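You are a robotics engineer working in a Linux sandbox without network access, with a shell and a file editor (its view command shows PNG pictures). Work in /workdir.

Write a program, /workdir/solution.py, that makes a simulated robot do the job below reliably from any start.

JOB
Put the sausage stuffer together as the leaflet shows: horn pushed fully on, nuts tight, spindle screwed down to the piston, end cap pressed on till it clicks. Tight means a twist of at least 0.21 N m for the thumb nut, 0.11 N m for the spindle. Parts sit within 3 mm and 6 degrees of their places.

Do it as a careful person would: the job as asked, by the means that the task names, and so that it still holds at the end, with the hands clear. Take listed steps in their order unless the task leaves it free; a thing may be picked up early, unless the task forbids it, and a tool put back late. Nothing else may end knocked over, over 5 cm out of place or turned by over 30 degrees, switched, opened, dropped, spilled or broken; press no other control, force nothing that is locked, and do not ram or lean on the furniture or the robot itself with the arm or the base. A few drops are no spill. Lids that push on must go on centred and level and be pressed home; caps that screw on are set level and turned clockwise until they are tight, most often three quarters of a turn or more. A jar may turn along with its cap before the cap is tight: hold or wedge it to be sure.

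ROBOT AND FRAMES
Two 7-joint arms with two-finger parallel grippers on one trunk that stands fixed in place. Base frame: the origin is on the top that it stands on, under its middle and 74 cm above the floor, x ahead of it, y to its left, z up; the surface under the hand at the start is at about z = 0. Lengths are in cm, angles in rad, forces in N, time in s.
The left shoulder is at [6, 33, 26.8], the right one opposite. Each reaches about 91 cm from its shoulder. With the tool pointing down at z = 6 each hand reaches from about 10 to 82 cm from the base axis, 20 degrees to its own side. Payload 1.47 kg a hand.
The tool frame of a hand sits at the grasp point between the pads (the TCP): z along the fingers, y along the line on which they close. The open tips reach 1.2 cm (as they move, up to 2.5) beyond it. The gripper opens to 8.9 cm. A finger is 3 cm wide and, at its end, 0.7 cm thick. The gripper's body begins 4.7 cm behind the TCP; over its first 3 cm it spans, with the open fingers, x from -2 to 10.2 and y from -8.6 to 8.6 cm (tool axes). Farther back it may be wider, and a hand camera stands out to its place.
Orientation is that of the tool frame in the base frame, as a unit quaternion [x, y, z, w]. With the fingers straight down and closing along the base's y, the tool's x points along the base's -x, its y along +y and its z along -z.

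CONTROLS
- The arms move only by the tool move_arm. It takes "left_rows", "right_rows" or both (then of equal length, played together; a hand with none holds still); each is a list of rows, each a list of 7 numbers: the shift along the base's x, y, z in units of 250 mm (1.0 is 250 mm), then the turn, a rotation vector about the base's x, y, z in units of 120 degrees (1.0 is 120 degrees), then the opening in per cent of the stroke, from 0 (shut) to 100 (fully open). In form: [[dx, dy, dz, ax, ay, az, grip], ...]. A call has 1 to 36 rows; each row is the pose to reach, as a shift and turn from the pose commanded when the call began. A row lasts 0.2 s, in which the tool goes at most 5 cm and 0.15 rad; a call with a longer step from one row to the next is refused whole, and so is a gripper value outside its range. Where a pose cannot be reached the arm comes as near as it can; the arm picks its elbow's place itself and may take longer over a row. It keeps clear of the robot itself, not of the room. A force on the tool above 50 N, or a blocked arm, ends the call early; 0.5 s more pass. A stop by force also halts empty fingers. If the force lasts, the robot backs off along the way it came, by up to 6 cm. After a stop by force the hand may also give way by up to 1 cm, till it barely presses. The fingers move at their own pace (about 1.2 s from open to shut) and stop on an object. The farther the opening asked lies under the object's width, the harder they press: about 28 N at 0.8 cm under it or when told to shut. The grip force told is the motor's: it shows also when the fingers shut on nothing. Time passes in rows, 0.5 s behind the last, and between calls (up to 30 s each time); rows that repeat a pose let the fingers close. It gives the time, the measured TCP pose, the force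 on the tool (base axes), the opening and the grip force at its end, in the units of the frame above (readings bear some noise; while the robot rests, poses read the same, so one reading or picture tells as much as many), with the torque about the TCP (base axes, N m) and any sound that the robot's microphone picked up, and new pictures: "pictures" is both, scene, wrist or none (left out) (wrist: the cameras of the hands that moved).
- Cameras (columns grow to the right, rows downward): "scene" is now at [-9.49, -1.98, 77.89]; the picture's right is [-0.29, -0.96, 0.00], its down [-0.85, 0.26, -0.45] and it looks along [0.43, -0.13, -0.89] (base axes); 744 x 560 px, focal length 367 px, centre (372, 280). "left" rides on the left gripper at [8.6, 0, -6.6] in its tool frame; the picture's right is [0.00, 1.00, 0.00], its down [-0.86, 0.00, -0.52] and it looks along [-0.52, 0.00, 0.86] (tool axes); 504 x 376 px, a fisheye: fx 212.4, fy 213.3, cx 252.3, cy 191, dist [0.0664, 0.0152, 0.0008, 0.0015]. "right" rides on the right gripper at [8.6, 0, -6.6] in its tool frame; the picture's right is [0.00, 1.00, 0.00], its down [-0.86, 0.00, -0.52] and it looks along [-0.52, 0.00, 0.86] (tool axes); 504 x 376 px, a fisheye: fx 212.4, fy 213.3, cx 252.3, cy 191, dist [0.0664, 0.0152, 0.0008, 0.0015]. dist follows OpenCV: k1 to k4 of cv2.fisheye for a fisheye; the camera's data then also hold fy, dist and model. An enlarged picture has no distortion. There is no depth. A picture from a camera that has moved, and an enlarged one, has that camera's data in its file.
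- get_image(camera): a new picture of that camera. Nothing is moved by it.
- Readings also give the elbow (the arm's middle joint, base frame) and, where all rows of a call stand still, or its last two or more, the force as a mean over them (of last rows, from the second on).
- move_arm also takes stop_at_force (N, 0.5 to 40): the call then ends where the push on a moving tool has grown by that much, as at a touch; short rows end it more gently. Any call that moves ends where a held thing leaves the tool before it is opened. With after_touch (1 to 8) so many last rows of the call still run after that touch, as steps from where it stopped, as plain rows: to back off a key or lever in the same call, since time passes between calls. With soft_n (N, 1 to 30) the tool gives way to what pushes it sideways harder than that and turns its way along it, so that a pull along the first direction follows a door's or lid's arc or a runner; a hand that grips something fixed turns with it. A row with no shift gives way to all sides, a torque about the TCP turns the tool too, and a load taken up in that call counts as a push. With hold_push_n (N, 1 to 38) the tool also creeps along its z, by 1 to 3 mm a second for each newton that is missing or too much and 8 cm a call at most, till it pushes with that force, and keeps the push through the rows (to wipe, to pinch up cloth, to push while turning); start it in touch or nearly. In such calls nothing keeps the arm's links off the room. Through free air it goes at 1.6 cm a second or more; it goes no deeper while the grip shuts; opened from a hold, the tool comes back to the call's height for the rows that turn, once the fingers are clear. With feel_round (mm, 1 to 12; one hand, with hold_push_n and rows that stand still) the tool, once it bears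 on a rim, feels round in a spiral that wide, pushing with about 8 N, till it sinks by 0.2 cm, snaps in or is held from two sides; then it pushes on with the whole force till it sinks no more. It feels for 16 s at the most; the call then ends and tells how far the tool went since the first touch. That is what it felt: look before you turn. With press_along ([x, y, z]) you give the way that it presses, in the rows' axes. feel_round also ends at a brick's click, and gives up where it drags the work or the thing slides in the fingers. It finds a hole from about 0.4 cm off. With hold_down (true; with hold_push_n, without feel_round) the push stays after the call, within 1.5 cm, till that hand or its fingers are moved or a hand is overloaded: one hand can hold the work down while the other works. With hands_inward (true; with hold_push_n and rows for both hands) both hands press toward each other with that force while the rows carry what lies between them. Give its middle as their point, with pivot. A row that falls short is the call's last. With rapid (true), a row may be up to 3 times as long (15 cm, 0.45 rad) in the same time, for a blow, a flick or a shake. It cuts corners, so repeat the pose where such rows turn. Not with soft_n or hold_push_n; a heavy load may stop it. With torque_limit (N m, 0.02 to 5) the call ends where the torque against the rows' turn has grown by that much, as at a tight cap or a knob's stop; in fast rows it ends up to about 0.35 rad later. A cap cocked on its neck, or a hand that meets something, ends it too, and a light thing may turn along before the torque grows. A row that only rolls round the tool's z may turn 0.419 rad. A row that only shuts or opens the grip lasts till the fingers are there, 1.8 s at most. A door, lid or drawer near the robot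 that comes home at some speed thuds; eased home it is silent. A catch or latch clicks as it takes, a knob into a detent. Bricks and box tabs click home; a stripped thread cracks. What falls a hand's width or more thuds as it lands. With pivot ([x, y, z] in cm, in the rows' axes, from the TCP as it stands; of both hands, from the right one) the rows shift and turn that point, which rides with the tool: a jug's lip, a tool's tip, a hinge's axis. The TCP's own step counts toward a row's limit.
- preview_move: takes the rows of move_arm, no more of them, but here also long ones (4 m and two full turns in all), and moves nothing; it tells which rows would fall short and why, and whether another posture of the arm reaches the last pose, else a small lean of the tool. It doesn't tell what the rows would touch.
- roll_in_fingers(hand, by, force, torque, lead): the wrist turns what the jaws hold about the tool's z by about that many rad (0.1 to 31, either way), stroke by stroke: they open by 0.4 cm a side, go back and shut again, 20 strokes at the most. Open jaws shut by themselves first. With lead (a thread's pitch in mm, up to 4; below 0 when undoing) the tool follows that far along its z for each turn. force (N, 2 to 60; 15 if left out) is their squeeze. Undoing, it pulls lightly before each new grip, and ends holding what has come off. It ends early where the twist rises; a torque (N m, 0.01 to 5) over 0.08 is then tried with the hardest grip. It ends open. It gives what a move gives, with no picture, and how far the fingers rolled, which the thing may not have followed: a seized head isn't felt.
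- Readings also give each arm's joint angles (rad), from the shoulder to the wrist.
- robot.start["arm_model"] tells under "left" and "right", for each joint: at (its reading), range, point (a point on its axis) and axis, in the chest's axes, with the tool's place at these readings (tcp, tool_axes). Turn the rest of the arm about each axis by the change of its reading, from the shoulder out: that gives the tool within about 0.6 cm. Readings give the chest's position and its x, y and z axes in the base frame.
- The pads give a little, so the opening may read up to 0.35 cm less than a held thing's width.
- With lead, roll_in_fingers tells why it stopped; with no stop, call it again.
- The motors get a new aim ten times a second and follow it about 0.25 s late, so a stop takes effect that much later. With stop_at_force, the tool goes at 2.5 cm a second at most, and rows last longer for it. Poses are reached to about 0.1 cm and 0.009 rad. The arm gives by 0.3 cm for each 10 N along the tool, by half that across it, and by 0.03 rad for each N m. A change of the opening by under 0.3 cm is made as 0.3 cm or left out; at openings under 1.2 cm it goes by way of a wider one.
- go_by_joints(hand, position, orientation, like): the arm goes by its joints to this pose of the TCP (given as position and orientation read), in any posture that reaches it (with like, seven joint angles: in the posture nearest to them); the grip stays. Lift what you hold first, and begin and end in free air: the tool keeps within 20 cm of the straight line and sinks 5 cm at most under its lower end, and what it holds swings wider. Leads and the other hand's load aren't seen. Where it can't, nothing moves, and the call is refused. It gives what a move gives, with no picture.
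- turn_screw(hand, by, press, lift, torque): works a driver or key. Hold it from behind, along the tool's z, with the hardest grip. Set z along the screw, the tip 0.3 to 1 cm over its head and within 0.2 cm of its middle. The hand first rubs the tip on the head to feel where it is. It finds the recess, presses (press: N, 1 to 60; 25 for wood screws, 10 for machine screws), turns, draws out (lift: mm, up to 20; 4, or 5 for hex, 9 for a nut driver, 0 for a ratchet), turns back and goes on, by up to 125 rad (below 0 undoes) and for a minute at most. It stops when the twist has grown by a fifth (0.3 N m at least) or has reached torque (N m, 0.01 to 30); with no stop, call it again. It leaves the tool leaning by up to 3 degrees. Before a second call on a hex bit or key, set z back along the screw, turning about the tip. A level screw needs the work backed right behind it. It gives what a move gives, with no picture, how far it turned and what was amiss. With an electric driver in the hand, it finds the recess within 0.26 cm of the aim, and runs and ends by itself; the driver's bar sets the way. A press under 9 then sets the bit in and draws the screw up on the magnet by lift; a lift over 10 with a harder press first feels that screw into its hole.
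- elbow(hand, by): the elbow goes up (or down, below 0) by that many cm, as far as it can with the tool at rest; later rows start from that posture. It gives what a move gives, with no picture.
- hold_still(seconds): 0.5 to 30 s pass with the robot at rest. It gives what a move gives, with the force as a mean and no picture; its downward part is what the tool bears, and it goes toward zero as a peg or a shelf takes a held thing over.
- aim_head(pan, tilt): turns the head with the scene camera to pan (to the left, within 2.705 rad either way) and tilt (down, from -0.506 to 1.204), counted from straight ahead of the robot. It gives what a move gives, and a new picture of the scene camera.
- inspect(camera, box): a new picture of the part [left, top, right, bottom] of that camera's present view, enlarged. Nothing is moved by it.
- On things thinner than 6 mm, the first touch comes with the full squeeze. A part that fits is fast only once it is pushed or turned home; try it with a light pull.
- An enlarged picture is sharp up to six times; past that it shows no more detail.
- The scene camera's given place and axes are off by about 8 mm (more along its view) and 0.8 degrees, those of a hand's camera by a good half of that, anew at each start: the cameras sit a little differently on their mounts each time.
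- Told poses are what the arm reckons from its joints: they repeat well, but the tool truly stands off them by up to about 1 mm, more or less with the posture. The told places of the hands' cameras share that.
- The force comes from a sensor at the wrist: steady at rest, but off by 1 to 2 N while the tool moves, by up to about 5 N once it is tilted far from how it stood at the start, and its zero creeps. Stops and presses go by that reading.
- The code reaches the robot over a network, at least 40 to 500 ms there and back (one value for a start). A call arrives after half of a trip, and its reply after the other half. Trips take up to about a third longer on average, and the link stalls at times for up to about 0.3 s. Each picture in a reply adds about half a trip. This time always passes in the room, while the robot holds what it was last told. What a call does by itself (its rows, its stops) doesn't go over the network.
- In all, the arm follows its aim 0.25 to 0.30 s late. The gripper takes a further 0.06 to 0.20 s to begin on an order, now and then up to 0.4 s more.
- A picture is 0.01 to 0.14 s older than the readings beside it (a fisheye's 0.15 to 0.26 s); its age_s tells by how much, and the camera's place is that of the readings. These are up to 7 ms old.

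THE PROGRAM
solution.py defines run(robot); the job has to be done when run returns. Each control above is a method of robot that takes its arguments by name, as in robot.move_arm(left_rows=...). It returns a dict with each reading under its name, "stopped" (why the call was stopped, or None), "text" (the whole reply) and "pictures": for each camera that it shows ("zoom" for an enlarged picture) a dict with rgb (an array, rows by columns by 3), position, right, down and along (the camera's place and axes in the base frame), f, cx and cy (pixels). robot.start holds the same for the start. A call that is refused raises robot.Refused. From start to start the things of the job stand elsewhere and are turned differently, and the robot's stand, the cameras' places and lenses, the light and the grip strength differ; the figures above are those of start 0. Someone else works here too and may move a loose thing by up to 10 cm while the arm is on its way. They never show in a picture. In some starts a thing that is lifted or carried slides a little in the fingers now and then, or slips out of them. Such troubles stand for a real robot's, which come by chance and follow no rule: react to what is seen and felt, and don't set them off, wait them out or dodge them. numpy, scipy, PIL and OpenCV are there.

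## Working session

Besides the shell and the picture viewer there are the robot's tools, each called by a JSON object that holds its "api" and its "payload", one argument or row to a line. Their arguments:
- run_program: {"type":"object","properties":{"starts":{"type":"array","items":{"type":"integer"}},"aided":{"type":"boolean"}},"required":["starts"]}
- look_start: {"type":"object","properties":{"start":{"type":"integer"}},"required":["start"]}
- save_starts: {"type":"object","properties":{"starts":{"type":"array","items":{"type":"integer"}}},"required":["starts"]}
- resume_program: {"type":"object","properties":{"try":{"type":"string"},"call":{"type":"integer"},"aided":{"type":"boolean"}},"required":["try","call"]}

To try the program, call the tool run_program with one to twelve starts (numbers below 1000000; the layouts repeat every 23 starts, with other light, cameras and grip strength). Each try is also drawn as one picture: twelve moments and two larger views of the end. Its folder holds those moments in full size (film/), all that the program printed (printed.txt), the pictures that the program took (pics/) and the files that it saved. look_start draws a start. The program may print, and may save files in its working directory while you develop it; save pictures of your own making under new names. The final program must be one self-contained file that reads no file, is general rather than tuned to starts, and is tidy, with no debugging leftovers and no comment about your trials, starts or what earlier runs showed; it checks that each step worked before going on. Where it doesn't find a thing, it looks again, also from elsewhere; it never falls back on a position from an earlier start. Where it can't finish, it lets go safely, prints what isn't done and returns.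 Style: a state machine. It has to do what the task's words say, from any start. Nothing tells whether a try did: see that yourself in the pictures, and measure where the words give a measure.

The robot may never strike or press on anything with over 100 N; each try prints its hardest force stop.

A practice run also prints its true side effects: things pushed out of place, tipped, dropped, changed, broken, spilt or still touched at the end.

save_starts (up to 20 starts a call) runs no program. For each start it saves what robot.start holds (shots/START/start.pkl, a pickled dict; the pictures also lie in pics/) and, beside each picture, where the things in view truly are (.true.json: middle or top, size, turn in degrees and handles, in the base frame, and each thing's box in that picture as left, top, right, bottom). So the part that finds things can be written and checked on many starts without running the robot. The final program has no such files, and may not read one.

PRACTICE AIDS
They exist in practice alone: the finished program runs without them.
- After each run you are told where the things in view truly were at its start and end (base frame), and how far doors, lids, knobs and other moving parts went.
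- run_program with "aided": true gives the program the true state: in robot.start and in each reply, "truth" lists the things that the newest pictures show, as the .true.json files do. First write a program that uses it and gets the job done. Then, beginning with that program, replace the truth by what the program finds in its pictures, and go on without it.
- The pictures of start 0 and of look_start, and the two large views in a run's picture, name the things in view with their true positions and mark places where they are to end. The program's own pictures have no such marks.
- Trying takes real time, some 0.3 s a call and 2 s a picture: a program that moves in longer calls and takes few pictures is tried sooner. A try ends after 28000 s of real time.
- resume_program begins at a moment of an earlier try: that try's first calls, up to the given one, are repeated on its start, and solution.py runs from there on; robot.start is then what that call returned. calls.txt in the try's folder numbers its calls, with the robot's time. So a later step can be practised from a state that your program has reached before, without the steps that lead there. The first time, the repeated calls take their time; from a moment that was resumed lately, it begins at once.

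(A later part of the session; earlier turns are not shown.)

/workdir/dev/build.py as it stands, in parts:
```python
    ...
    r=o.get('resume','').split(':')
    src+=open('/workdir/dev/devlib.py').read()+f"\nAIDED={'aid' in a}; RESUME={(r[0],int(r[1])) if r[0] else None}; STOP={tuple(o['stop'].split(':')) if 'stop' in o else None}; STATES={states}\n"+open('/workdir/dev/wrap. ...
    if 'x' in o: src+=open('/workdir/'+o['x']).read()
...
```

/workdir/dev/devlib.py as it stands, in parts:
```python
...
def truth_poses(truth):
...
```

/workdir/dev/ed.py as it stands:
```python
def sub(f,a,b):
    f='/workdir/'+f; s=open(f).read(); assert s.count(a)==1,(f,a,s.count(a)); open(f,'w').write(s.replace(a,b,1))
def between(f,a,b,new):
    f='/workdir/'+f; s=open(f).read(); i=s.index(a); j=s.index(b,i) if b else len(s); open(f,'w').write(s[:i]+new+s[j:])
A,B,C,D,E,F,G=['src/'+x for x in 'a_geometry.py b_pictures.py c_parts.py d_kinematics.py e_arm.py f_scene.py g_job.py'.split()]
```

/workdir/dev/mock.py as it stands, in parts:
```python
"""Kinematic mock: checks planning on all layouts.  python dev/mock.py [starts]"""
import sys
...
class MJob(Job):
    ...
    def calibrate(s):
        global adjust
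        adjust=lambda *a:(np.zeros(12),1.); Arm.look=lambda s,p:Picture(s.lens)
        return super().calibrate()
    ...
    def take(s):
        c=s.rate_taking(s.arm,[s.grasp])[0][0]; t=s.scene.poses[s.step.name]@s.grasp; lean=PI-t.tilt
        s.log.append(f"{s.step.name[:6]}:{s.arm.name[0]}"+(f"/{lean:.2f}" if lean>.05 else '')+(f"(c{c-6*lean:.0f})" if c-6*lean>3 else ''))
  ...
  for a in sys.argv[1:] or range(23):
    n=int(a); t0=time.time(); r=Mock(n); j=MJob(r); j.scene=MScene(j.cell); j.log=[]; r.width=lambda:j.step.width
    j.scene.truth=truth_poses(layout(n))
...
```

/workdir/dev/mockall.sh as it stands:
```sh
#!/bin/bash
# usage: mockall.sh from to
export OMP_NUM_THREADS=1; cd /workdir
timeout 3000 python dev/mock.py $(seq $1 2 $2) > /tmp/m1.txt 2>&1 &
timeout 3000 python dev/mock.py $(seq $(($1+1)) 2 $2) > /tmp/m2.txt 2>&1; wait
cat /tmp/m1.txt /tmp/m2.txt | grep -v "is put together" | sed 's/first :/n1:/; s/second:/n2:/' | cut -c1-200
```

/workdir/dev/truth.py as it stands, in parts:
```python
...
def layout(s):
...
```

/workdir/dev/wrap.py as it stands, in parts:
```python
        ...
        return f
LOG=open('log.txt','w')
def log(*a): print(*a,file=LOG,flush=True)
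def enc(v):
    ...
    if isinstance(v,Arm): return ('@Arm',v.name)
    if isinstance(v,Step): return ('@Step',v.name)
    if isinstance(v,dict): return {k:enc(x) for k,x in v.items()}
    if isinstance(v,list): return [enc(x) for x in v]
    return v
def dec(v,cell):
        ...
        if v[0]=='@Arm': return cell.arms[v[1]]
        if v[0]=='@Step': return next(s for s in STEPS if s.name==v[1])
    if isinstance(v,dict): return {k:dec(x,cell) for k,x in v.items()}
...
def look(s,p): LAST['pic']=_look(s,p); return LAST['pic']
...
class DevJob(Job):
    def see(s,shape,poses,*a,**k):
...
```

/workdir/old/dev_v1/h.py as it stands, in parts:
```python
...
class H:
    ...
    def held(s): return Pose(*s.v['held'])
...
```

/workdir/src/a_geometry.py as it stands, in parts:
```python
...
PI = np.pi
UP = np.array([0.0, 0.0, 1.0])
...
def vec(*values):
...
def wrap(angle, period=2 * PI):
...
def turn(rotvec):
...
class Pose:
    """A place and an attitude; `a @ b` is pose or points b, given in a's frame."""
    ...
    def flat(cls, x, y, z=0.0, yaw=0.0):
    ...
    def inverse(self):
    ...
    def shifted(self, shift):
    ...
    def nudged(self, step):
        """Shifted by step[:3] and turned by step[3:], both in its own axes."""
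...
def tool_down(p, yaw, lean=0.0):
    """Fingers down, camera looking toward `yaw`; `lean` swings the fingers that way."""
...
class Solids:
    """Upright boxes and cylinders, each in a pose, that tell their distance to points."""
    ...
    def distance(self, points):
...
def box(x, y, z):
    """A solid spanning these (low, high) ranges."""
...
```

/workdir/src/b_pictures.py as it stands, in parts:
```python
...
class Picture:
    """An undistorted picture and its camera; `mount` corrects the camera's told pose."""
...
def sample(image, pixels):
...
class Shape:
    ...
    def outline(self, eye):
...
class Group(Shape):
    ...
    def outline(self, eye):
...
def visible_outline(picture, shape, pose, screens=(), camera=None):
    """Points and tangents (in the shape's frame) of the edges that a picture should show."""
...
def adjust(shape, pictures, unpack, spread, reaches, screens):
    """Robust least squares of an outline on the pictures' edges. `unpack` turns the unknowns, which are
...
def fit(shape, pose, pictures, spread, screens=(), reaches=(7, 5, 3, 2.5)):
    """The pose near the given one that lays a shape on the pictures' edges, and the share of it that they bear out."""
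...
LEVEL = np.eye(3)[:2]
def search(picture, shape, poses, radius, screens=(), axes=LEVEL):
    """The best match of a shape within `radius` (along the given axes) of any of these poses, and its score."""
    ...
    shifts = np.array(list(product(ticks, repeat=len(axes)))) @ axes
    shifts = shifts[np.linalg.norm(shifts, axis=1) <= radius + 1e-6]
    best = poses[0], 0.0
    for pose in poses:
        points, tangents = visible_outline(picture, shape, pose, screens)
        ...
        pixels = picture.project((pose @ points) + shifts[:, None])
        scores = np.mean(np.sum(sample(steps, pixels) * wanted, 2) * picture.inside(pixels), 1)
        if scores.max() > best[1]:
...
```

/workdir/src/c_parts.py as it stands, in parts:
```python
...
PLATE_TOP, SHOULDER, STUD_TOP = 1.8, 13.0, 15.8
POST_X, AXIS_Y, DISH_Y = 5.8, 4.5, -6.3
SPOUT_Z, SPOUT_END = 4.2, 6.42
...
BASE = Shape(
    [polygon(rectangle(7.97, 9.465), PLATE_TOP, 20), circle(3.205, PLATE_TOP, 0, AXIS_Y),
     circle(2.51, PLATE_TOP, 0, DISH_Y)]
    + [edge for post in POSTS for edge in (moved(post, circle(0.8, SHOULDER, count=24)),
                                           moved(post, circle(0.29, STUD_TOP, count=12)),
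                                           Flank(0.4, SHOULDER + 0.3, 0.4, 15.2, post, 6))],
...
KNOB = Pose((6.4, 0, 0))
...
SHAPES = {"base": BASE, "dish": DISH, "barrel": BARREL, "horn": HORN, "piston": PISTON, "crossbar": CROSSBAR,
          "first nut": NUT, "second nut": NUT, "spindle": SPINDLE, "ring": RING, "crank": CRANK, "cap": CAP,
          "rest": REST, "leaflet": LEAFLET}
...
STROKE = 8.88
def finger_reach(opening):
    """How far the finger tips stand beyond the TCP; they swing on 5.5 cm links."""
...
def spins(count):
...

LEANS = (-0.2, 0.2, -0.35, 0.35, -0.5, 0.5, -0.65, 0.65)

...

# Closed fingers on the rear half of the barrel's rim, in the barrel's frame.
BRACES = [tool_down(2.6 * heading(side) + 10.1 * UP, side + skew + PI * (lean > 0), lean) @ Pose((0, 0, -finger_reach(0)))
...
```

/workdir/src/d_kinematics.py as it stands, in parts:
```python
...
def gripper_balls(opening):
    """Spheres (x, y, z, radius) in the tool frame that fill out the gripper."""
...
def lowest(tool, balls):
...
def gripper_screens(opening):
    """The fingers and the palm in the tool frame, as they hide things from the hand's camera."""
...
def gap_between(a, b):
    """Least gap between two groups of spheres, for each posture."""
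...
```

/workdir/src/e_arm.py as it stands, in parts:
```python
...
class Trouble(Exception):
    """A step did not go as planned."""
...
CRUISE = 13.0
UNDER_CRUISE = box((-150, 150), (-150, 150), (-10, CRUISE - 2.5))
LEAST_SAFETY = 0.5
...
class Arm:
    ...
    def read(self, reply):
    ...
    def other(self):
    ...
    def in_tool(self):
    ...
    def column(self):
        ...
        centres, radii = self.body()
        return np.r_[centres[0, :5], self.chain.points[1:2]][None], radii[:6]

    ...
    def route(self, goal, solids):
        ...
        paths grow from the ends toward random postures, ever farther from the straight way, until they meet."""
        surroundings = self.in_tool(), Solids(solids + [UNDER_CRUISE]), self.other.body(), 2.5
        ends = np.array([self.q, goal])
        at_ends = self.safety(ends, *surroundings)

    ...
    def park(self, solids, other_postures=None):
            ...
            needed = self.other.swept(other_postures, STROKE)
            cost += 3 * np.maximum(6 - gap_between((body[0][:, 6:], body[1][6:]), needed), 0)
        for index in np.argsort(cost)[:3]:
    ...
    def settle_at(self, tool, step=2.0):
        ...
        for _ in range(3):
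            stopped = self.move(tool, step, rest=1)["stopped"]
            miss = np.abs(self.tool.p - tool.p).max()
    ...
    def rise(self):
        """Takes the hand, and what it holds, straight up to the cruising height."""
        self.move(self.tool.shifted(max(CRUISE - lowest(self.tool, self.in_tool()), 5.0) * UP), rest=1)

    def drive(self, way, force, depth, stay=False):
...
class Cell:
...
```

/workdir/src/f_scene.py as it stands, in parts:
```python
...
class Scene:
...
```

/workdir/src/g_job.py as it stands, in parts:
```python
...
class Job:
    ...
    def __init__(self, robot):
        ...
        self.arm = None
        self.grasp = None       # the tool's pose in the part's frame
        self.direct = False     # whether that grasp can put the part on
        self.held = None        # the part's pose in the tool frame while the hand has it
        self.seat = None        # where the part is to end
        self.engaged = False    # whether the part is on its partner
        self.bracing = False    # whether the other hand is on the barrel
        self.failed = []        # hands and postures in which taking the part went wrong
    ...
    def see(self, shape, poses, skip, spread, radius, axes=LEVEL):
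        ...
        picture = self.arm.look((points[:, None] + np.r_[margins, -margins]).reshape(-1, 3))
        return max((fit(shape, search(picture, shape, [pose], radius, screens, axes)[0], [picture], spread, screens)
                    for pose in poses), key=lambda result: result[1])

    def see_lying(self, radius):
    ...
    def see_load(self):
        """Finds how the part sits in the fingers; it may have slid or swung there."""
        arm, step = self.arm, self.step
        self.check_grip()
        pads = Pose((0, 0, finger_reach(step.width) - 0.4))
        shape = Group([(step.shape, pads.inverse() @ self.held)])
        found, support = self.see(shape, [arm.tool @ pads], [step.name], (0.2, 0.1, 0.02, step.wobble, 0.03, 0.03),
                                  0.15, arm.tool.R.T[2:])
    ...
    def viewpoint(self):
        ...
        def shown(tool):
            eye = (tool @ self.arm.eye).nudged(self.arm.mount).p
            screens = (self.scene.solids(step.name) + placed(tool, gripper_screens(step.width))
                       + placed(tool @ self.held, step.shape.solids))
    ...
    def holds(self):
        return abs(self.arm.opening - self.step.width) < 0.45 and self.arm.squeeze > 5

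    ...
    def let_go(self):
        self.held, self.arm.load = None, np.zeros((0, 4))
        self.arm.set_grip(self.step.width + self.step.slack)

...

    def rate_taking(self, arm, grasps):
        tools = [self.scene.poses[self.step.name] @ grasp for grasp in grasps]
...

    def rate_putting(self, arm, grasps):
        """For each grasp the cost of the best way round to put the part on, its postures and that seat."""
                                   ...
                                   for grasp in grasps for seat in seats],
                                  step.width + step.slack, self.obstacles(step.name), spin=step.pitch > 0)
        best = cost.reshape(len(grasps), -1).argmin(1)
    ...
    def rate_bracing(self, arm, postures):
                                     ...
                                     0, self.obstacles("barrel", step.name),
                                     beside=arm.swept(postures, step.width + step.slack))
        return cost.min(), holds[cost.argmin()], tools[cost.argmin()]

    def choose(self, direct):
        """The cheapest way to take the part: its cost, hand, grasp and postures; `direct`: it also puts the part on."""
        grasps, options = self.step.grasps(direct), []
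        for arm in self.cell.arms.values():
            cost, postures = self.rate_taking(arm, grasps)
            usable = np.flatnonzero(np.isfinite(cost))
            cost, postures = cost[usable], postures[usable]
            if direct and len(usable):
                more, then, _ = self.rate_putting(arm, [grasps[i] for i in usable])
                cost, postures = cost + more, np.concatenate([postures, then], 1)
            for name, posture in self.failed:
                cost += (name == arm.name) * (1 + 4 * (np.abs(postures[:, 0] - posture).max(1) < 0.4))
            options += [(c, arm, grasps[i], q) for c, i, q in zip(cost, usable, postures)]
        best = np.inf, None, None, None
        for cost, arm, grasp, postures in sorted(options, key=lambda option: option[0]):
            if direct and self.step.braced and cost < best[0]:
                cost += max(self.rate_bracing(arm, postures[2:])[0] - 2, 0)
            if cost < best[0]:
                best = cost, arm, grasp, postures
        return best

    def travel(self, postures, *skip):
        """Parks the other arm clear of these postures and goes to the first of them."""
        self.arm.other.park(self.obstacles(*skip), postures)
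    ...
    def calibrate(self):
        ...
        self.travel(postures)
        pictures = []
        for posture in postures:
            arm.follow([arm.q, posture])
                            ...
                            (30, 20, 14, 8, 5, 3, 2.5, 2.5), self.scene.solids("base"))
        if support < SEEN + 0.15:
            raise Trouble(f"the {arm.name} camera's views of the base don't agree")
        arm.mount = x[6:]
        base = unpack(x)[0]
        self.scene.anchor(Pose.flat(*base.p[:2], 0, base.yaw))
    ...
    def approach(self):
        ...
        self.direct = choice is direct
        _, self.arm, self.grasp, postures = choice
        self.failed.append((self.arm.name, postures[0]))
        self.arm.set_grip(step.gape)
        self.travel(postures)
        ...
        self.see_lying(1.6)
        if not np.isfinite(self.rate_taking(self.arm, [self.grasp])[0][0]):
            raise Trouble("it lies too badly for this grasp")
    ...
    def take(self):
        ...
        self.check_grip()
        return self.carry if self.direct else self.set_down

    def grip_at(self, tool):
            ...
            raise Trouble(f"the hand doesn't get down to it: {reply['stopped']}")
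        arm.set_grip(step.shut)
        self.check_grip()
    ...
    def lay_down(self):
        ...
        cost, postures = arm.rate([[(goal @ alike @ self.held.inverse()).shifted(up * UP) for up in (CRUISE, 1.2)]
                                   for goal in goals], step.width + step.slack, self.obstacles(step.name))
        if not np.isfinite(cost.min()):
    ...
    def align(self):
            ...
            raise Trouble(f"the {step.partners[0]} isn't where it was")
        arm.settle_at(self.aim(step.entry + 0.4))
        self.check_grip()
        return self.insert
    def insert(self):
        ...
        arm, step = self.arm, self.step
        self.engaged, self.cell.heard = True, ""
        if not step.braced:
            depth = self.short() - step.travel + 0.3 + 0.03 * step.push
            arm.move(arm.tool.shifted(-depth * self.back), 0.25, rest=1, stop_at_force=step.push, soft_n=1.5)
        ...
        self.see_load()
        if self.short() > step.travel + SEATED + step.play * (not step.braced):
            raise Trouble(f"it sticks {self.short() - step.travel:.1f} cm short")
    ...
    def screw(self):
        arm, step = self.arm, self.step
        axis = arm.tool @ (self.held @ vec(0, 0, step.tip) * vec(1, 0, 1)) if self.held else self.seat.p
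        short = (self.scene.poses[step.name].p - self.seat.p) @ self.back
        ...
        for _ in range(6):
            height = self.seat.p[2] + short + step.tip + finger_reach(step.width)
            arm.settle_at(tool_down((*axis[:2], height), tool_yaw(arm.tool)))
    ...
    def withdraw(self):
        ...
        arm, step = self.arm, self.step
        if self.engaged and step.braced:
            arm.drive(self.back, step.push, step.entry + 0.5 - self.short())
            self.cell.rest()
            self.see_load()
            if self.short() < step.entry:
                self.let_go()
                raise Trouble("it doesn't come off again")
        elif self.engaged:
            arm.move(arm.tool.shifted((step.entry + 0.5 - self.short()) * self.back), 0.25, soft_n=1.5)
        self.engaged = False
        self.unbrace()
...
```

```bash
cd /workdir; cp -r src /tmp/src_033; cat > /tmp/e1.py <<'EOF'
exec(open('/workdir/dev/ed.py').read())
between(C,'LEANS = (','# Closed fingers','''LEANS = (0, -0.2, 0.2, -0.35, 0.35, -0.5, 0.5, -0.65, 0.65)
ALL_ROUND = np.arange(24) * PI / 12


@dataclass(eq=False)
class Grip:
    """A place where a part can be held: the point between the finger tips, and the part's width there."""
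    tips: tuple
    width: float
    yaws: tuple = (0, PI / 12)    # directions of the hand, besides the turns that leave the part the same
    corner: float = 0.8           # a leaning hand takes the part this far toward the pads' lower corner
    slack: float = 1.4            # how much wider the fingers open to let it go
    shut: float = 0.0

    @property
    def gape(self):
        """The opening with which the hand goes over the part."""
        return min(self.width + 1.4, STROKE)

    @property
    def loose(self):
        return min(self.width + self.slack, STROKE)

    def tools(self, leans):
        return [tool_down(self.tips + (1.5 - self.corner) * abs(np.sin(lean)) * UP, yaw, lean)
                @ Pose((-self.corner * np.sign(lean), 0, -finger_reach(self.width)))
                for lean, yaw in product(leans, self.yaws)]


@dataclass(eq=False)
class Step:
    """How one part goes on. Distances "short" of the seat are counted along `back`, in the part's frame."""
    name: str
    partners: tuple           # what it goes on; the seat is given in the frame of the first
    seat: tuple
    entry: float              # this far short it first meets its partner
    standoff: float           # from this far short the hand looks at both
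    grip: Grip                # how it is held to be put on
    spare: tuple = ()         # other grips by which it can be picked up
    alike: list = field(default_factory=lambda: spins(12))    # turns that leave it the same
    leans: tuple = (0,)       # leans of the hand with which it can be put on
    back: tuple = (0, 0, 1)
    aside: float = 0.0        # how far along y it is held aside for the look at its partner
    play: float = 0.0         # how far it can shift sideways in its seat
    wobble: float = 0.005     # how far it can roll between the pads
    push: float = 10.0        # the force with which it goes on
    click: float = 0.0        # the force on its top that then makes it click
    pitch: float = 0.0        # of its thread, which takes it down the last `travel` cm
    travel: float = 0.0
    torque: float = 0.0
    lies: Pose = Pose()       # how it lies on the table, if it can
    hangs: Pose = Pose()      # how it hangs in its seat until the next part clamps it
    braced: bool = False      # whether it is a push fit, for which the other hand has to hold the barrel

    @property
    def shape(self):
        return SHAPES[self.name]

    def grasps(self, grip, direct):
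        """Tool poses in the part's frame: those that can put it on, or else all that can pick it up."""
        return [alike @ tool for tool, alike in product(grip.tools(self.leans if direct else LEANS), self.alike)]


NUT_STEP = dict(partners=("base", "crossbar"), entry=1.6, standoff=5.6, grip=Grip((0, 0, 0.3), 3.0),
                pitch=0.125, travel=0.8, torque=0.33)
STEPS = [
    Step("dish", ("base",), (0, DISH_Y, 1.0), entry=0.9, standoff=12, grip=Grip((0, 0, 1.1), 5.2, shut=4.6),
         play=0.3, wobble=0.12, push=5),
    Step("barrel", ("base",), (0, AXIS_Y, 1.0), entry=5.2, standoff=12, grip=Grip((0, 0, 8.0), 6.0, ALL_ROUND),
         alike=spins(1), play=0.25, push=8),
    Step("horn", ("barrel",), (0, -8.2, SPOUT_Z), entry=2.3, standoff=6.6,
         grip=Grip((0, 1.9, -0.9), 2.6, (PI / 2,), corner=0), spare=(Grip((0, 0, -0.5), 8.2, (0, PI), corner=0),),
         alike=[Pose(R=turn(vec(0, roll, 0))) for roll in (0, -0.35, 0.35, -0.6, 0.6)], leans=LEANS[:5],
         back=(0, -1, 0), play=0.25, push=36, braced=True, lies=Pose((0, 0, 1.15), turn(vec(0.092, 0, 0)))),
    Step("piston", ("barrel",), (0, 0, 6.8), entry=3.2, standoff=8.5, grip=Grip((0, 0, 2.9), 1.8, slack=0.8)),
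    Step("crossbar", ("base",), (0, AXIS_Y, SHOULDER), entry=2.8, standoff=6.8, grip=Grip((0, 0, 0.2), 3.2, (0,)),
         spare=tuple(Grip((x, 0, 0.2), 3.2, (0,)) for x in (-3, 3, -5.5, 5.5)), alike=spins(2), aside=6.0, push=12),
    Step("first nut", seat=(POST_X, AXIS_Y, 14.2), **NUT_STEP),
    Step("second nut", seat=(-POST_X, AXIS_Y, 14.2), **NUT_STEP),
    Step("spindle", ("crossbar",), (0, 0, -0.8), entry=2.0, standoff=5.0, grip=Grip((0, 0, 7.3), 2.8, (0, PI / 6)),
         alike=spins(6), leans=LEANS, pitch=0.175, travel=1.0, torque=0.22, lies=None),
    Step("ring", ("spindle",), (0, 0, 8.8), entry=2.8, standoff=6.8, grip=Grip((0, 0, 0.2), 2.6)),
    Step("crank", ("spindle", "ring"), (0, 0, 9.6), entry=2.0, standoff=6.0, grip=Grip((0, 0, 0.2), 2.32, (0, PI)),
         spare=(Grip(KNOB @ (1.8 * UP), 2.25, ALL_ROUND[::2]),), alike=spins(1), aside=3.5,
         hangs=Pose((0, 0, 0.19), turn(vec(0, 0.15, 0)))),
    Step("cap", ("spindle", "crank"), (0, 0, 10.6), entry=1.0, standoff=5.0, grip=Grip((0, 0, 0.3), 2.2), click=38),
]

''')
# pictures
sub(B,'''    shifts = shifts[np.linalg.norm(shifts, axis=1) <= radius + 1e-6]
''','''    shifts = shifts[np.linalg.norm(shifts, axis=1) <= radius + 1e-6]
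    likely = 1 - 0.2 * np.sum(shifts ** 2, 1) / radius ** 2
''')
sub(B,'scores = np.mean(np.sum(sample(steps','scores = likely * np.mean(np.sum(sample(steps')
# arm
sub(E,'return np.r_[centres[0, :5], self.chain.points[1:2]][None], radii[:6]','return np.r_[centres[0, :5], self.chain.points[1:2]][None], np.r_[radii[:5], 5.7]')
sub(E,'''        surroundings = self.in_tool(), Solids(solids + [UNDER_CRUISE]), self.other.body(), 2.5
''','''        centres, radii = self.other.body()
        surroundings = self.in_tool(), Solids(solids + [UNDER_CRUISE]), (centres, radii + 1.5), 2.5
''')
sub(E,'gap_between((body[0][:, 6:], body[1][6:]), needed)','gap_between((body[0][:, 5:], body[1][5:]), needed)')
sub(E,'stopped = self.move(tool, step, rest=1)["stopped"]','stopped = self.move(tool, step, rest=1, stop_at_force=8)["stopped"]')
sub(E,'''        self.move(self.tool.shifted(max(CRUISE - lowest(self.tool, self.in_tool()), 5.0) * UP), rest=1)
''','''        height = lowest(self.tool, self.in_tool())
        if height < 30:
            self.move(self.tool.shifted(max(CRUISE - height, 5.0) * UP), rest=1)
''')
# job
sub(G,'''        self.grasp = None       # the tool's pose in the part's frame
''','''        self.grip = STEPS[0].grip
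        self.grasp = None       # the tool's pose in the part's frame
''')
sub(G,'''        return max((fit(shape, search(picture, shape, [pose], radius, screens, axes)[0], [picture], spread, screens)
                    for pose in poses), key=lambda result: result[1])
''','''        results = []
        for pose in poses:
            found, support = fit(shape, search(picture, shape, [pose], radius, screens, axes)[0], [picture], spread, screens)
            shown = len(visible_outline(picture, shape, found, screens)[0])
            results.append((found, support * min(1.0, 1.3 * shown / len(points))))
        return max(results, key=lambda result: result[1])
''')
sub(G,'pads = Pose((0, 0, finger_reach(step.width) - 0.4))','pads = Pose((0, 0, finger_reach(self.grip.width) - 0.4))')
sub(G,'gripper_screens(step.width))','gripper_screens(step.grip.width))')
sub(G,'abs(self.arm.opening - self.step.width)','abs(self.arm.opening - self.grip.width)')
sub(G,'self.arm.set_grip(self.step.width + self.step.slack)','self.arm.set_grip(self.grip.loose)')
between(G,'    def rate_taking','    def rate_putting','''    def rate_taking(self, arm, grip, grasps):
        """For each grasp the cost of taking the part by it, and its postures."""
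        tools = [self.scene.poses[self.step.name] @ grasp for grasp in grasps]
        obstacles = self.obstacles(self.step.name)
        cost, postures = arm.rate([[tool.shifted(CRUISE * UP), tool.shifted(1.2 * UP)] for tool in tools],
                                  grip.gape, obstacles)
        balls = np.r_[gripper_balls(grip.gape), gripper_balls(grip.width)]
        gaps = Solids(obstacles + [TABLE_TOP]).distance(np.array([tool @ balls[:, :3] for tool in tools])) - balls[:, 3]
        return np.where(gaps.min(1) > 0.05, cost + 0.7 * abs(grip.tips[0]), np.inf), postures

''')
sub(E,'UNDER_CRUISE = box','TABLE_TOP = box((-150, 150), (-150, 150), (-10, 0))\nUNDER_CRUISE = box')
sub(G,'step.width + step.slack, self.obstacles(step.name), spin=','step.grip.loose, self.obstacles(step.name), spin=')
sub(G,'beside=arm.swept(postures, step.width + step.slack))','beside=arm.swept(postures, step.grip.loose))')
between(G,'    def choose','    def travel','''    def choose(self, direct):
        """The cheapest way to take the part: its cost, hand, grip, grasp and postures; `direct`: it also puts it on."""
        step, options = self.step, []
        for arm, grip in product(self.cell.arms.values(), (step.grip,) + (() if direct else step.spare)):
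            grasps = step.grasps(grip, direct)
            cost, postures = self.rate_taking(arm, grip, grasps)
            usable = np.flatnonzero(np.isfinite(cost))
            cost, postures = cost[usable], postures[usable]
            if direct and len(usable):
                more, then, _ = self.rate_putting(arm, [grasps[i] for i in usable])
                cost, postures = cost + more, np.concatenate([postures, then], 1)
            for name, posture in self.failed:
                cost += (name == arm.name) * (1 + 4 * (np.abs(postures[:, 0] - posture).max(1) < 0.4))
            options += [(c, arm, grip, grasps[i], q) for c, i, q in zip(cost, usable, postures)]
        best = (np.inf,)
        for cost, arm, grip, grasp, postures in sorted(options, key=lambda option: option[0]):
            if direct and step.braced and cost < best[0]:
                cost += max(self.rate_bracing(arm, postures[2:])[0] - 2, 0)
            if cost < best[0]:
                best = cost, arm, grip, grasp, postures
        return best

''')
between(G,'        pictures = []\n        for posture in postures:','        if support < SEEN + 0.15:\n            raise Trouble(f"the {arm.name} camera','''        pictures, places, turns = [], [], (0, -0.04, 0.04, -0.08, 0.08)
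        for posture in postures:
            arm.follow([arm.q, posture])
            self.cell.rest()
            found, support = self.see(BASE, [base @ Pose.flat(0, 0, 0, yaw) for yaw in turns], ["base"],
                                      (1, 1, 0.5, 0.01, 0.01, 0.05), 3.5)
            if support < SEEN:
                self.scene.forget("base")
                raise Trouble("the base isn't where it was")
            base, turns = Pose.flat(*base.p, found.yaw), (0,)
            places.append(found.p)
            pictures.append(arm.look(found @ BASE.outline(50 * UP)[0]))
        shifts = np.concatenate([np.c_[LEVEL.T, -picture.told.R] for picture in pictures])
        rough = np.linalg.lstsq(shifts, np.concatenate(places), rcond=None)[0]
        base, mount = Pose.flat(*rough[:2], 0, base.yaw), np.r_[rough[2:], 0, 0, 0]

        def unpack(x):
            return base.nudged(x[:6]), [picture.told.nudged(mount + x[6:]) for picture in pictures]

        x, support = adjust(BASE, pictures, unpack, (1, 1, 0, 0.003, 0.003, 0.05, 0.7, 0.7, 0.7, 0.007, 0.007, 0.007),
                            (12, 8, 5, 3, 2.5, 2.5), self.scene.solids("base"))
''')
sub(G,'''        arm.mount = x[6:]
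''','''        arm.mount, self.troubles = mount + x[6:], 0
''')
sub(G,'_, self.arm, self.grasp, postures = choice','_, self.arm, self.grip, self.grasp, postures = choice')
sub(G,'self.arm.set_grip(step.gape)','self.arm.set_grip(self.grip.gape)')
sub(G,'self.rate_taking(self.arm, [self.grasp])[0][0]','self.rate_taking(self.arm, self.grip, [self.grasp])[0][0]')
sub(G,'arm.set_grip(step.shut)','arm.set_grip(self.grip.shut)')
sub(G,'''        return self.carry if self.direct else self.set_down
''','''        return self.carry
''')
sub(G,'for goal in goals], step.width + step.slack, self.obstacles(step.name))','for goal in goals], self.grip.loose, self.obstacles(step.name))')
sub(G,'''        arm, step = self.arm, self.step
        cost, postures, seats = self.rate_putting(arm, [self.held.inverse()])
''','''        arm, step = self.arm, self.step
        if not self.direct:
            return self.set_down
        cost, postures, seats = self.rate_putting(arm, [self.held.inverse()])
''')
sub(G,'''        arm.settle_at(self.aim(step.entry + 0.4))
''','''        arm.move(self.aim(step.entry + 1.0), 2.0, stop_at_force=8)
        self.engaged, self.cell.heard = True, ""
        arm.settle_at(self.aim(step.entry + 0.4))
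''')
sub(G,'''        self.engaged, self.cell.heard = True, ""
        if not step.braced:
''','''        if not step.braced:
''')
sub(G,'step.travel + SEATED + step.play * (not step.braced):','step.travel + SEATED + (0 if step.braced else SEATED + step.play):')
sub(G,'vec(0, 0, step.tip) * vec(1, 0, 1))','step.grip.tips * vec(1, 0, 1))')
sub(G,'short + step.tip + finger_reach(step.width)','short + step.grip.tips[2] + finger_reach(step.grip.width)')
between(G,'        if self.engaged and step.braced:\n            arm.drive(self.back','        self.engaged = False\n        self.unbrace()','''        if self.engaged and step.braced:
            arm.drive(self.back, step.push, step.entry + 0.5 - self.short())
            self.cell.rest()
            self.see_load()
            if self.short() < step.entry:
                self.let_go()
                raise Trouble("it doesn't come off again")
        if self.engaged:
            arm.move(arm.tool.shifted((step.entry + 3 - self.short()) * self.back), 0.3, soft_n=1.5)
''')
# dev
sub('dev/wrap.py',"    if isinstance(v,Step): return ('@Step',v.name)\n","    if isinstance(v,Step): return ('@Step',v.name)\n    if isinstance(v,Grip): return ('@Grip',GRIPS.index(v))\n")
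sub('dev/wrap.py',"        if v[0]=='@Step'","        if v[0]=='@Grip': return GRIPS[v[1]]\n        if v[0]=='@Step'")
sub('dev/wrap.py',"LOG=open","GRIPS=[g for s in STEPS for g in (s.grip,)+s.spare]\nLOG=open")
sub('dev/mock.py',"r.width=lambda:j.step.width","r.width=lambda:j.grip.width")
sub('dev/mock.py',"s.rate_taking(s.arm,[s.grasp])","s.rate_taking(s.arm,s.grip,[s.grasp])")
EOF
python /tmp/e1.py; grep -n "step.width\|step.tip\|step.slack\|step.gape\|step.shut" src/*.py; time dev/mockall.sh 0 22
```

```text
== 0
dish: neither hand can take it
dish: neither hand can take it
dish: neither hand can take it
dish: neither hand can take it
dish: neither hand can take it
dish: neither hand can take it
Not done: dish, barrel, horn, piston, crossbar, first nut, second nut, spindle, ring, crank, cap
   0  legs 17 cpu 7
== 2
dish: neither hand can take it
dish: neither hand can take it
dish: neither hand can take it
dish: neither hand can take it
dish: neither hand can take it
dish: neither hand can take it
Not done: dish, barrel, horn, piston, crossbar, first nut, second nut, spindle, ring, crank, cap
   2  legs 18 cpu 7
== 4
dish: no grasp brings it to its seat
dish: no grasp brings it to its seat
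dish: no grasp brings it to its seat
dish: no grasp brings it to its seat
dish: no grasp brings it to its seat
dish: no grasp brings it to its seat
Not done: dish, barrel, horn, piston, crossbar, first nut, second nut, spindle, ring, crank, cap
   4 dish:l [put cinf] dish:l [put cinf] dish:l [put cinf] dish:l [put cinf] [put cinf] [put cinf] [put cinf] [put cinf] [put cinf] legs 28 cpu 8
== 6
dish: no grasp brings it to its seat
dish: no grasp brings it to its seat
dish: no grasp brings it to its seat
dish: no grasp brings it to its seat
dish: no grasp brings it to its seat
dish: no grasp brings it to its seat
Not done: dish, barrel, horn, piston, crossbar, first nut, second nut, spindle, ring, crank, cap
   6 dish:l/0.65 [put cinf] dish:l [put cinf] dish:l [put cinf] dish:l [put cinf] [put cinf] [put cinf] [put cinf] [put cinf] [put cinf] legs 34 cpu 8
== 8
dish: no grasp brings it to its seat
dish: no grasp brings it to its seat
dish: no grasp brings it to its seat
dish: no grasp brings it to its seat
dish: no grasp brings it to its seat
dish: no grasp brings it to its seat
Not done: dish, barrel, horn, piston, crossbar, first nut, second nut, spindle, ring, crank, cap
   8 dish:l/0.20 [put cinf] dish:l [put cinf] dish:l [put cinf] dish:l [put cinf] [put cinf] [put cinf] [put cinf] [put cinf] [put cinf] legs 33 cpu 8
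== 10
dish: no grasp brings it to its seat
dish: no grasp brings it to its seat
dish: no grasp brings it to its seat
dish: no grasp brings it to its seat
dish: no grasp brings it to its seat
dish: no grasp brings it to its seat
Not done: dish, barrel, horn, piston, crossbar, first nut, second nut, spindle, ring, crank, cap
   10 dish:l/0.35 [put cinf] dish:l [put cinf] dish:l [put cinf] dish:l [put cinf] [put cinf] [put cinf] [put cinf] [put cinf] [put cinf] legs 28 cpu 9
== 12
dish: neither hand can take it
dish: neither hand can take it
dish: neither hand can take it
dish: neither hand can take it
dish: neither hand can take it
dish: neither hand can take it
Not done: dish, barrel, horn, piston, crossbar, first nut, second nut, spindle, ring, crank, cap
   12  legs 18 cpu 5
== 14
dish: no grasp brings it to its seat
dish: no grasp brings it to its seat
dish: no grasp brings it to its seat
dish: no grasp brings it to its seat
dish: no grasp brings it to its seat
dish: no grasp brings it to its seat
Not done: dish, barrel, horn, piston, crossbar, first nut, second nut, spindle, ring, crank, cap
   14 dish:r/0.50 [put cinf] dish:r [put cinf] dish:r [put cinf] dish:r [put cinf] [put cinf] [put cinf] [put cinf] [put cinf] [put cinf] legs 28 cpu 7
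== 16
dish: no grasp brings it to its seat
dish: no grasp brings it to its seat
dish: no grasp brings it to its seat
dish: no grasp brings it to its seat
dish: no grasp brings it to its seat
dish: no grasp brings it to its seat
Not done: dish, barrel, horn, piston, crossbar, first nut, second nut, spindle, ring, crank, cap
   16 dish:r/0.35 [put cinf] dish:r [put cinf] dish:r [put cinf] dish:r [put cinf] [put cinf] [put cinf] [put cinf] [put cinf] [put cinf] legs 26 cpu 8
== 18
barrel: no grasp brings it to its seat
barrel: no grasp brings it to its seat
barrel: no grasp brings it to its seat
barrel: no grasp brings it to its seat
barrel: no grasp brings it to its seat
barrel: no grasp brings it to its seat
Not done: barrel, horn, piston, crossbar, first nut, second nut, spindle, ring, crank, cap
   18 dish:r [put c10] barrel:r [put cinf] barrel:r [put cinf] barrel:r [put cinf] barrel:r [put cinf] [put cinf] [put cinf] [put cinf] [put cinf] [put cinf] legs 31 cpu 7
== 20
dish: no grasp brings it to its seat
dish: no grasp brings it to its seat
dish: no grasp brings it to its seat
dish: no grasp brings it to its seat
dish: no grasp brings it to its seat
dish: no grasp brings it to its seat
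Not done: dish, barrel, horn, piston, crossbar, first nut, second nut, spindle, ring, crank, cap
   20 dish:r/0.65 [put cinf] dish:r [put cinf] dish:r [put cinf] dish:r [put cinf] [put cinf] [put cinf] [put cinf] [put cinf] [put cinf] legs 41 cpu 45
== 22
dish: the left arm finds no clear route
dish: no grasp brings it to its seat
dish: no grasp brings it to its seat
dish: no grasp brings it to its seat
dish: no grasp brings it to its seat
dish: no grasp brings it to its seat
Not done: dish, barrel, horn, piston, crossbar, first nut, second nut, spindle, ring, crank, cap
   22 dish:l/0.20 [put c12] [put c12] dish:l [put cinf] dish:l [put cinf] [put cinf] [put cinf] [put cinf] [put cinf] legs 51 cpu 49
== 1
dish: no grasp brings it to its seat
dish: no grasp brings it to its seat
dish: no grasp brings it to its seat
dish: no grasp brings it to its seat
dish: no grasp brings it to its seat
dish: no grasp brings it to its seat
Not done: dish, barrel, horn, piston, crossbar, first nut, second nut, spindle, ring, crank, cap
   1 dish:r/0.35 [put cinf] dish:r [put cinf] dish:r [put cinf] dish:r [put cinf] [put cinf] [put cinf] [put cinf] [put cinf] [put cinf] legs 24 cpu 8
== 3
barrel: no grasp brings it to its seat
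barrel: no grasp brings it to its seat
   LIMIT left [-15.06 -59.35  41.47 106.55 -32.06 -48.94  17.51]
   LIMIT left [-11.46 -61.3   43.89  92.5  -28.16 -45.86  22.82]
barrel: no grasp brings it to its seat
barrel: no grasp brings it to its seat
barrel: no grasp brings it to its seat
barrel: no grasp brings it to its seat
Not done: barrel, horn, piston, crossbar, first nut, second nut, spindle, ring, crank, cap
   3 dish:r/0.35 [put c7] dish:r [put c6] barrel:l [put cinf] barrel:l [put cinf] barrel:l [put cinf] barrel:l [put cinf] [put cinf] [put cinf] [put cinf] [put cinf] [put cinf] legs 153 cpu 12
== 5
dish: no grasp brings it to its seat
dish: no grasp brings it to its seat
dish: no grasp brings it to its seat
dish: no grasp brings it to its seat
dish: no grasp brings it to its seat
dish: no grasp brings it to its seat
Not done: dish, barrel, horn, piston, crossbar, first nut, second nut, spindle, ring, crank, cap
   5 dish:l/0.65 [put cinf] dish:l [put cinf] dish:l [put cinf] dish:l [put cinf] [put cinf] [put cinf] [put cinf] [put cinf] [put cinf] legs 36 cpu 11
== 7
dish: neither hand can take it
dish: neither hand can take it
dish: neither hand can take it
dish: neither hand can take it
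dish: neither hand can take it
dish: neither hand can take it
Not done: dish, barrel, horn, piston, crossbar, first nut, second nut, spindle, ring, crank, cap
   7  legs 18 cpu 4
== 9
dish: no grasp brings it to its seat
dish: no grasp brings it to its seat
dish: no grasp brings it to its seat
dish: no grasp brings it to its seat
dish: no grasp brings it to its seat
dish: no grasp brings it to its seat
Not done: dish, barrel, horn, piston, crossbar, first nut, second nut, spindle, ring, crank, cap
   9 dish:r/0.20 [put cinf] dish:r [put cinf] dish:r [put cinf] dish:r [put cinf] [put cinf] [put cinf] [put cinf] [put cinf] [put cinf] legs 25 cpu 9
== 11
crossbar: no grasp brings it to its seat
crossbar: no grasp brings it to its seat
crossbar: no grasp brings it to its seat
crossbar: no grasp brings it to its seat
crossbar: no grasp brings it to its seat
crossbar: no grasp brings it to its seat
Not done: crossbar, first nut, second nut, spindle, ring, crank, cap
   11 dish:r/0.35 dish:r [put c7] barrel:r/0.35 [put cinf] barrel:r [put c9] horn:r(c10) [put cinf] horn:r/0.09 [put c13] piston:r [put c8] crossb:l/0.20 [put c6] crossb:l [put cinf] crossb:l [put cin
== 13
dish: no grasp brings it to its seat
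dish: no grasp brings it to its seat
dish: no grasp brings it to its seat
dish: no grasp brings it to its seat
dish: no grasp brings it to its seat
dish: no grasp brings it to its seat
Not done: dish, barrel, horn, piston, crossbar, first nut, second nut, spindle, ring, crank, cap
   13 dish:r/0.50 [put cinf] dish:r [put cinf] dish:r [put cinf] dish:r [put cinf] [put cinf] [put cinf] [put cinf] [put cinf] [put cinf] legs 31 cpu 7
== 15
dish: no grasp brings it to its seat
dish: no grasp brings it to its seat
dish: no grasp brings it to its seat
dish: no grasp brings it to its seat
dish: no grasp brings it to its seat
dish: no grasp brings it to its seat
Not done: dish, barrel, horn, piston, crossbar, first nut, second nut, spindle, ring, crank, cap
   15 dish:r [put cinf] dish:r [put cinf] dish:r [put cinf] dish:r [put cinf] [put cinf] [put cinf] [put cinf] [put cinf] [put cinf] legs 29 cpu 8
== 17
barrel: no grasp brings it to its seat
barrel: no grasp brings it to its seat
barrel: no grasp brings it to its seat
barrel: no grasp brings it to its seat
barrel: no grasp brings it to its seat
barrel: no grasp brings it to its seat
Not done: barrel, horn, piston, crossbar, first nut, second nut, spindle, ring, crank, cap
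   17 dish:r [put c7] barrel:r [put cinf] barrel:r [put cinf] barrel:r [put cinf] barrel:r [put cinf] [put cinf] [put cinf] [put cinf] [put cinf] [put cinf] legs 38 cpu 8
== 19
dish: no grasp brings it to its seat
dish: no grasp brings it to its seat
dish: no grasp brings it to its seat
dish: no grasp brings it to its seat
dish: no grasp brings it to its seat
dish: no grasp brings it to its seat
Not done: dish, barrel, horn, piston, crossbar, first nut, second nut, spindle, ring, crank, cap
   19 dish:l [put cinf] dish:l [put cinf] dish:l [put cinf] dish:l [put cinf] [put cinf] [put cinf] [put cinf] [put cinf] [put cinf] legs 29 cpu 9
== 21
dish: no grasp brings it to its seat
dish: no grasp brings it to its seat
dish: no grasp brings it to its seat
dish: no grasp brings it to its seat
dish: no grasp brings it to its seat
dish: no grasp brings it to its seat
Not done: dish, barrel, horn, piston, crossbar, first nut, second nut, spindle, ring, crank, cap
   21 dish:r [put cinf] dish:r [put cinf] dish:r [put cinf] dish:r [put cinf] [put cinf] [put cinf] [put cinf] [put cinf] [put cinf] legs 27 cpu 6
real	2m48.220s
user	3m56.168s
sys	0m2.448s
```

```bash
cd /workdir; cat > /tmp/e2.py <<'EOF'
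exec(open('/workdir/dev/ed.py').read())
sub('dev/mock.py',"Arm.look=lambda s,p:Picture(s.lens)","Arm.look=lambda s,p:type('P',(),{'told':s.camera})")
EOF
python /tmp/e2.py; time dev/mockall.sh 0 22 | uniq | cut -c1-170 | grep -v "^=="
```

```text
   0 dish:r barrel:r horn:r [put cinf] horn:r/0.44 piston:r/0.50 piston:r crossb:r n1:l n2:l spindl:l ring:l crank:r cap:r legs 75 cpu 17
   2 dish:r barrel:r horn:r [put cinf] horn:r/0.44 piston:l/0.50 piston:l crossb:l n1:l n2:r spindl:r ring:l crank:l/0.35 crank:l cap:l/0.65(c9) [put c5] cap:l legs 101 c
   4 dish:r barrel:r horn:r [put cinf] horn:r/0.29 piston:l crossb:r n1:l n2:l spindl:l ring:l crank:l cap:l/0.65 [put c5] cap:l legs 86 cpu 19
   6 dish:r barrel:r horn:r [put cinf] horn:r/0.44 piston:r crossb:l n1:r n2:r spindl:r ring:l(c3) crank:r cap:l legs 82 cpu 15
   8 dish:l [put c5] barrel:l horn:r/0.30(c6) [put cinf] horn:l/0.09 [put c5] piston:l crossb:l n1:l n2:l spindl:r ring:l crank:l cap:l legs 92 cpu 16
   10 dish:l barrel:l horn:r [put cinf] horn:r/0.09 [put c5] piston:r crossb:r n1:l n2:r spindl:r ring:l crank:l cap:l legs 97 cpu 18
   12 dish:r/0.35 dish:r barrel:r horn:l [put cinf] horn:l/0.44 piston:l/0.20 piston:l crossb:r n1:r n2:r spindl:r ring:r crank:r cap:r legs 74 cpu 26
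   14 dish:r barrel:r/0.35 barrel:r horn:r [put cinf] horn:r/0.44 piston:r crossb:l n1:r n2:r spindl:r ring:r crank:l cap:l legs 82 cpu 22
   16 dish:l barrel:l horn:r [put cinf] horn:r/0.09 [put c12] piston:r(c9) crossb:r n1:r n2:l spindl:l ring:l crank:l cap:r legs 85 cpu 22
horn: neither hand can take it
Not done: horn, piston, crossbar, first nut, second nut, spindle, ring, crank, cap
   18 dish:r barrel:r legs 26 cpu 7
   20 dish:r/0.65 [put c5] dish:l barrel:l horn:r [put cinf] horn:r/0.09 piston:l crossb:l n1:l n2:r/0.65 [put c9] second:l spindl:l ring:l crank:l/0.35 crank:l cap:l leg
   22 dish:l barrel:l horn:l [put cinf] horn:r/0.29 piston:l crossb:l n1:l/0.65(c5) [put c9] first :l n2:l spindl:l ring:l/0.50 ring:l crank:l(c4) crank:l cap:r legs 91 c
   1 dish:r barrel:r horn:r [put cinf] horn:l/0.29 piston:l/0.35 piston:l crossb:r n1:l/0.35 first :l n2:r spindl:r ring:r/0.50(c6) ring:r crank:r cap:r legs 85 cpu 21
   3 dish:r [put cinf] dish:l barrel:r horn:r [put cinf] horn:r/0.09 [put c13] piston:r/0.35 piston:r crossb:r(c4) crossb:r n1:r n2:r spindl:r ring:r crank:r cap:r legs 9
   5 dish:r barrel:l horn:l/0.65 [put cinf] horn:r/0.09 [put c4] piston:l/0.20 piston:l crossb:l n1:l/0.50 [put c5] first :l n2:l/0.65 [put c8] second:l spindl:l ring:l c
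   7 dish:r/0.20 dish:r barrel:l horn:r [put cinf] horn:r/0.44 piston:l crossb:l n1:l n2:l spindl:l ring:l crank:l cap:r legs 85 cpu 21
   9 dish:r barrel:r horn:r [put cinf] horn:r/0.09 piston:r crossb:l n1:r n2:r spindl:r ring:r crank:r cap:r legs 71 cpu 14
   11 dish:r barrel:l horn:l [put cinf] horn:r/0.29 piston:r crossb:r n1:r(c8) n2:r spindl:r ring:r crank:r cap:r legs 75 cpu 18
   13 dish:r/0.20 dish:r barrel:r/0.50 [put cinf] barrel:r horn:r [put cinf] horn:r/0.29 piston:r crossb:l n1:r(c5) n2:r spindl:r ring:r crank:r cap:r legs 91 cpu 20
   15 dish:r/0.50(c4) dish:r barrel:r horn:r [put cinf] horn:r/0.09 [put c5] piston:l crossb:r n1:l n2:r spindl:r ring:r crank:r cap:r legs 83 cpu 14
   17 dish:r barrel:l(c6) horn:l [put cinf] horn:r/0.29 piston:r/0.50 piston:l crossb:l n1:l n2:l spindl:l ring:l crank:l(c5) crank:l cap:r legs 91 cpu 19
   19 dish:r barrel:r horn:l [put cinf] horn:r/0.44 piston:l crossb:l n1:l n2:l spindl:l ring:l crank:l/0.50(c4) crank:l cap:l legs 84 cpu 19
   21 dish:r barrel:r horn:r [put cinf] horn:r/0.44 piston:l crossb:r(c7) n1:r n2:l spindl:l ring:l crank:l cap:l legs 71 cpu 17
real	3m43.601s
user	6m24.469s
sys	0m9.979s
```

```bash
cd /workdir; sed -i 's/grip=Grip((0, 1.9, -0.9), 2.6/grip=Grip((0, 2.2, -1.0), 2.6/' src/c_parts.py; cat dev/t9.py; python - <<'EOF'
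import sys; sys.path.insert(0,'/workdir/dev')
exec(open('/workdir/dev/ld.py').read()); from truth import layout
for n in range(23):
    P=truth_poses(layout(n)); h=P['horn']; print(n,'horn',h.p.round(0)[:2],round(np.degrees(h.yaw)),'| base',P['base'].p[:2].round(0),'| in rest',(P['rest'].inverse()@h).p.round(2),round(np.degrees((P['rest'].inverse()@h).yaw),1),(P['rest'].inverse()@P['spindle']).p.round(2),round(np.degrees((P['rest'].inverse()@P['spindle']).yaw)))
EOF
```

```text
import sys; __name__='x'
exec(open('/workdir/dev/mock.py').read())
def parts(s,q,in_tool,things,other,margin):
    near,middle,hand=s.chain.balls(q,in_tool); c,r=joined([(near[0][:,5:],near[1][5:]),middle,hand])
    ua,fa=(middle[0][:,:2],middle[1][:2]),(middle[0][:,-2:],middle[1][-2:])
    return np.array([(gap_between(hand,joined([near,ua]))-1.6)/1.6,gap_between(fa,near),(gap_between((c,r),other)-1.6)/1.6,(s.cell.room.distance(c)-r).min(1)/2,(things.distance(hand[0])-hand[1]).min(1)/margin,(s.chain.slack(q)-.01)/.08]).T
n=int(sys.argv[1]); name=sys.argv[2]
r=Mock(n); j=MJob(r); j.scene=MScene(j.cell); j.log=[]; r.width=lambda:j.step.width; j.scene.truth=truth_poses(layout(n)); j.scene.find(None)
j.todo=[s for s in STEPS if s.name==name]; P=j.scene.poses[name]; print(P.p,np.degrees(P.yaw))
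for k,Q in j.scene.poses.items(): print(k,Q.p.round(0),end='; ')
print()
for arm in j.cell.arms.values():
  for g in j.step.grasps(False):
    t=(P@g).shifted(1.2*UP); q,f=arm.chain.postures(np.tile(t.p,(7,1)),np.tile(t.R,(7,1,1)),SWIVELS)
    s=parts(arm,q,gripper_balls(j.step.gape),Solids(j.obstacles(name)),arm.other.column(),.8); b=np.argmax(s.min(1)-99*~f)
    if s[b].min()>-.2 and f[b]: print(arm.name,'lean %.2f yaw %.0f'%(PI-t.tilt,np.degrees(tool_yaw(t))),f[b],s[b].round(1),q[b].round(1),'low %.2f'%lowest(P@g,gripper_balls(j.step.gape)))
0 horn [31. 14.] -96 | base [31. -6.] | in rest [-3.03  0.08  2.67] 0.0 [3.51 0.07 0.8 ] 0
1 horn [38.  4.] -60 | base [ 29. -17.] | in rest [-2.95  0.09  2.67] 0.0 [3.5  0.06 0.8 ] 0
2 horn [28. 34.] -90 | base [38. 13.] | in rest [-3.    0.1   2.67] 0.0 [3.5 0.  0.8] 0
3 horn [30.  5.] -97 | base [ 22. -18.] | in rest [-2.93  0.04  2.67] 0.0 [ 3.53 -0.07  0.8 ] 0
4 horn [34. 28.] -79 | base [29.  4.] | in rest [-3.04  0.08  2.67] 0.0 [3.47 0.04 0.8 ] 0
5 horn [25. 38.] -70 | base [21. 14.] | in rest [-3.03  0.15  2.67] 0.0 [ 3.51 -0.    0.8 ] 0
6 horn [33. 24.] -95 | base [31.  4.] | in rest [-3.01  0.04  2.67] 0.0 [3.51 0.01 0.8 ] 0
7 horn [26. 33.] -79 | base [29. 12.] | in rest [-3.04  0.08  2.67] 0.0 [3.47 0.04 0.8 ] 0
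8 horn [22. 31.] -86 | base [16. 10.] | in rest [-3.    0.11  2.67] 0.0 [3.51 0.06 0.8 ] 0
9 horn [30.  9.] -90 | base [ 35. -11.] | in rest [-3.    0.1   2.67] 0.0 [3.5 0.  0.8] 0
10 horn [26. 33.] -61 | base [20.  9.] | in rest [-3.04  0.08  2.67] 0.0 [3.45 0.03 0.8 ] 0
11 horn [27.  5.] -76 | base [ 39. -20.] | in rest [-3.06  0.14  2.67] 0.0 [3.52 0.05 0.8 ] 0
12 horn [34. 25.] -86 | base [30.  4.] | in rest [-3.    0.11  2.67] 0.0 [3.51 0.06 0.8 ] 0
13 horn [33.  8.] -84 | base [ 30. -12.] | in rest [-3.    0.11  2.67] 0.0 [3.52 0.03 0.8 ] 0
14 horn [30. 15.] -118 | base [33. -5.] | in rest [-3.    0.1   2.67] 0.0 [ 3.54 -0.05  0.8 ] 0
15 horn [22. 15.] -101 | base [ 32. -16.] | in rest [-2.96  0.04  2.67] 0.0 [ 3.57 -0.02  0.8 ] 0
16 horn [25. 22.] -80 | base [22. -3.] | in rest [-3.04  0.03  2.67] 0.0 [3.45 0.   0.8 ] 0
17 horn [31. 16.] -79 | base [28. -6.] | in rest [-3.02  0.18  2.67] 0.0 [3.47 0.04 0.8 ] 0
18 horn [10.  6.] -50 | base [ 23. -13.] | in rest [-3.06  0.09  2.67] 0.0 [ 3.48 -0.05  0.8 ] 0
19 horn [38. 35.] -84 | base [30. 14.] | in rest [-3.    0.11  2.67] 0.0 [3.52 0.03 0.8 ] 0
20 horn [21. 23.] -74 | base [29.  3.] | in rest [-2.98  0.13  2.67] 0.0 [3.54 0.02 0.8 ] 0
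21 horn [26. 17.] -81 | base [30. -6.] | in rest [-2.91  0.16  2.67] 0.0 [3.55 0.05 0.8 ] 0
22 horn [32. 38.] -66 | base [34. 12.] | in rest [-3.01  0.13  2.67] 0.0 [ 3.49 -0.02  0.8 ] 0
```

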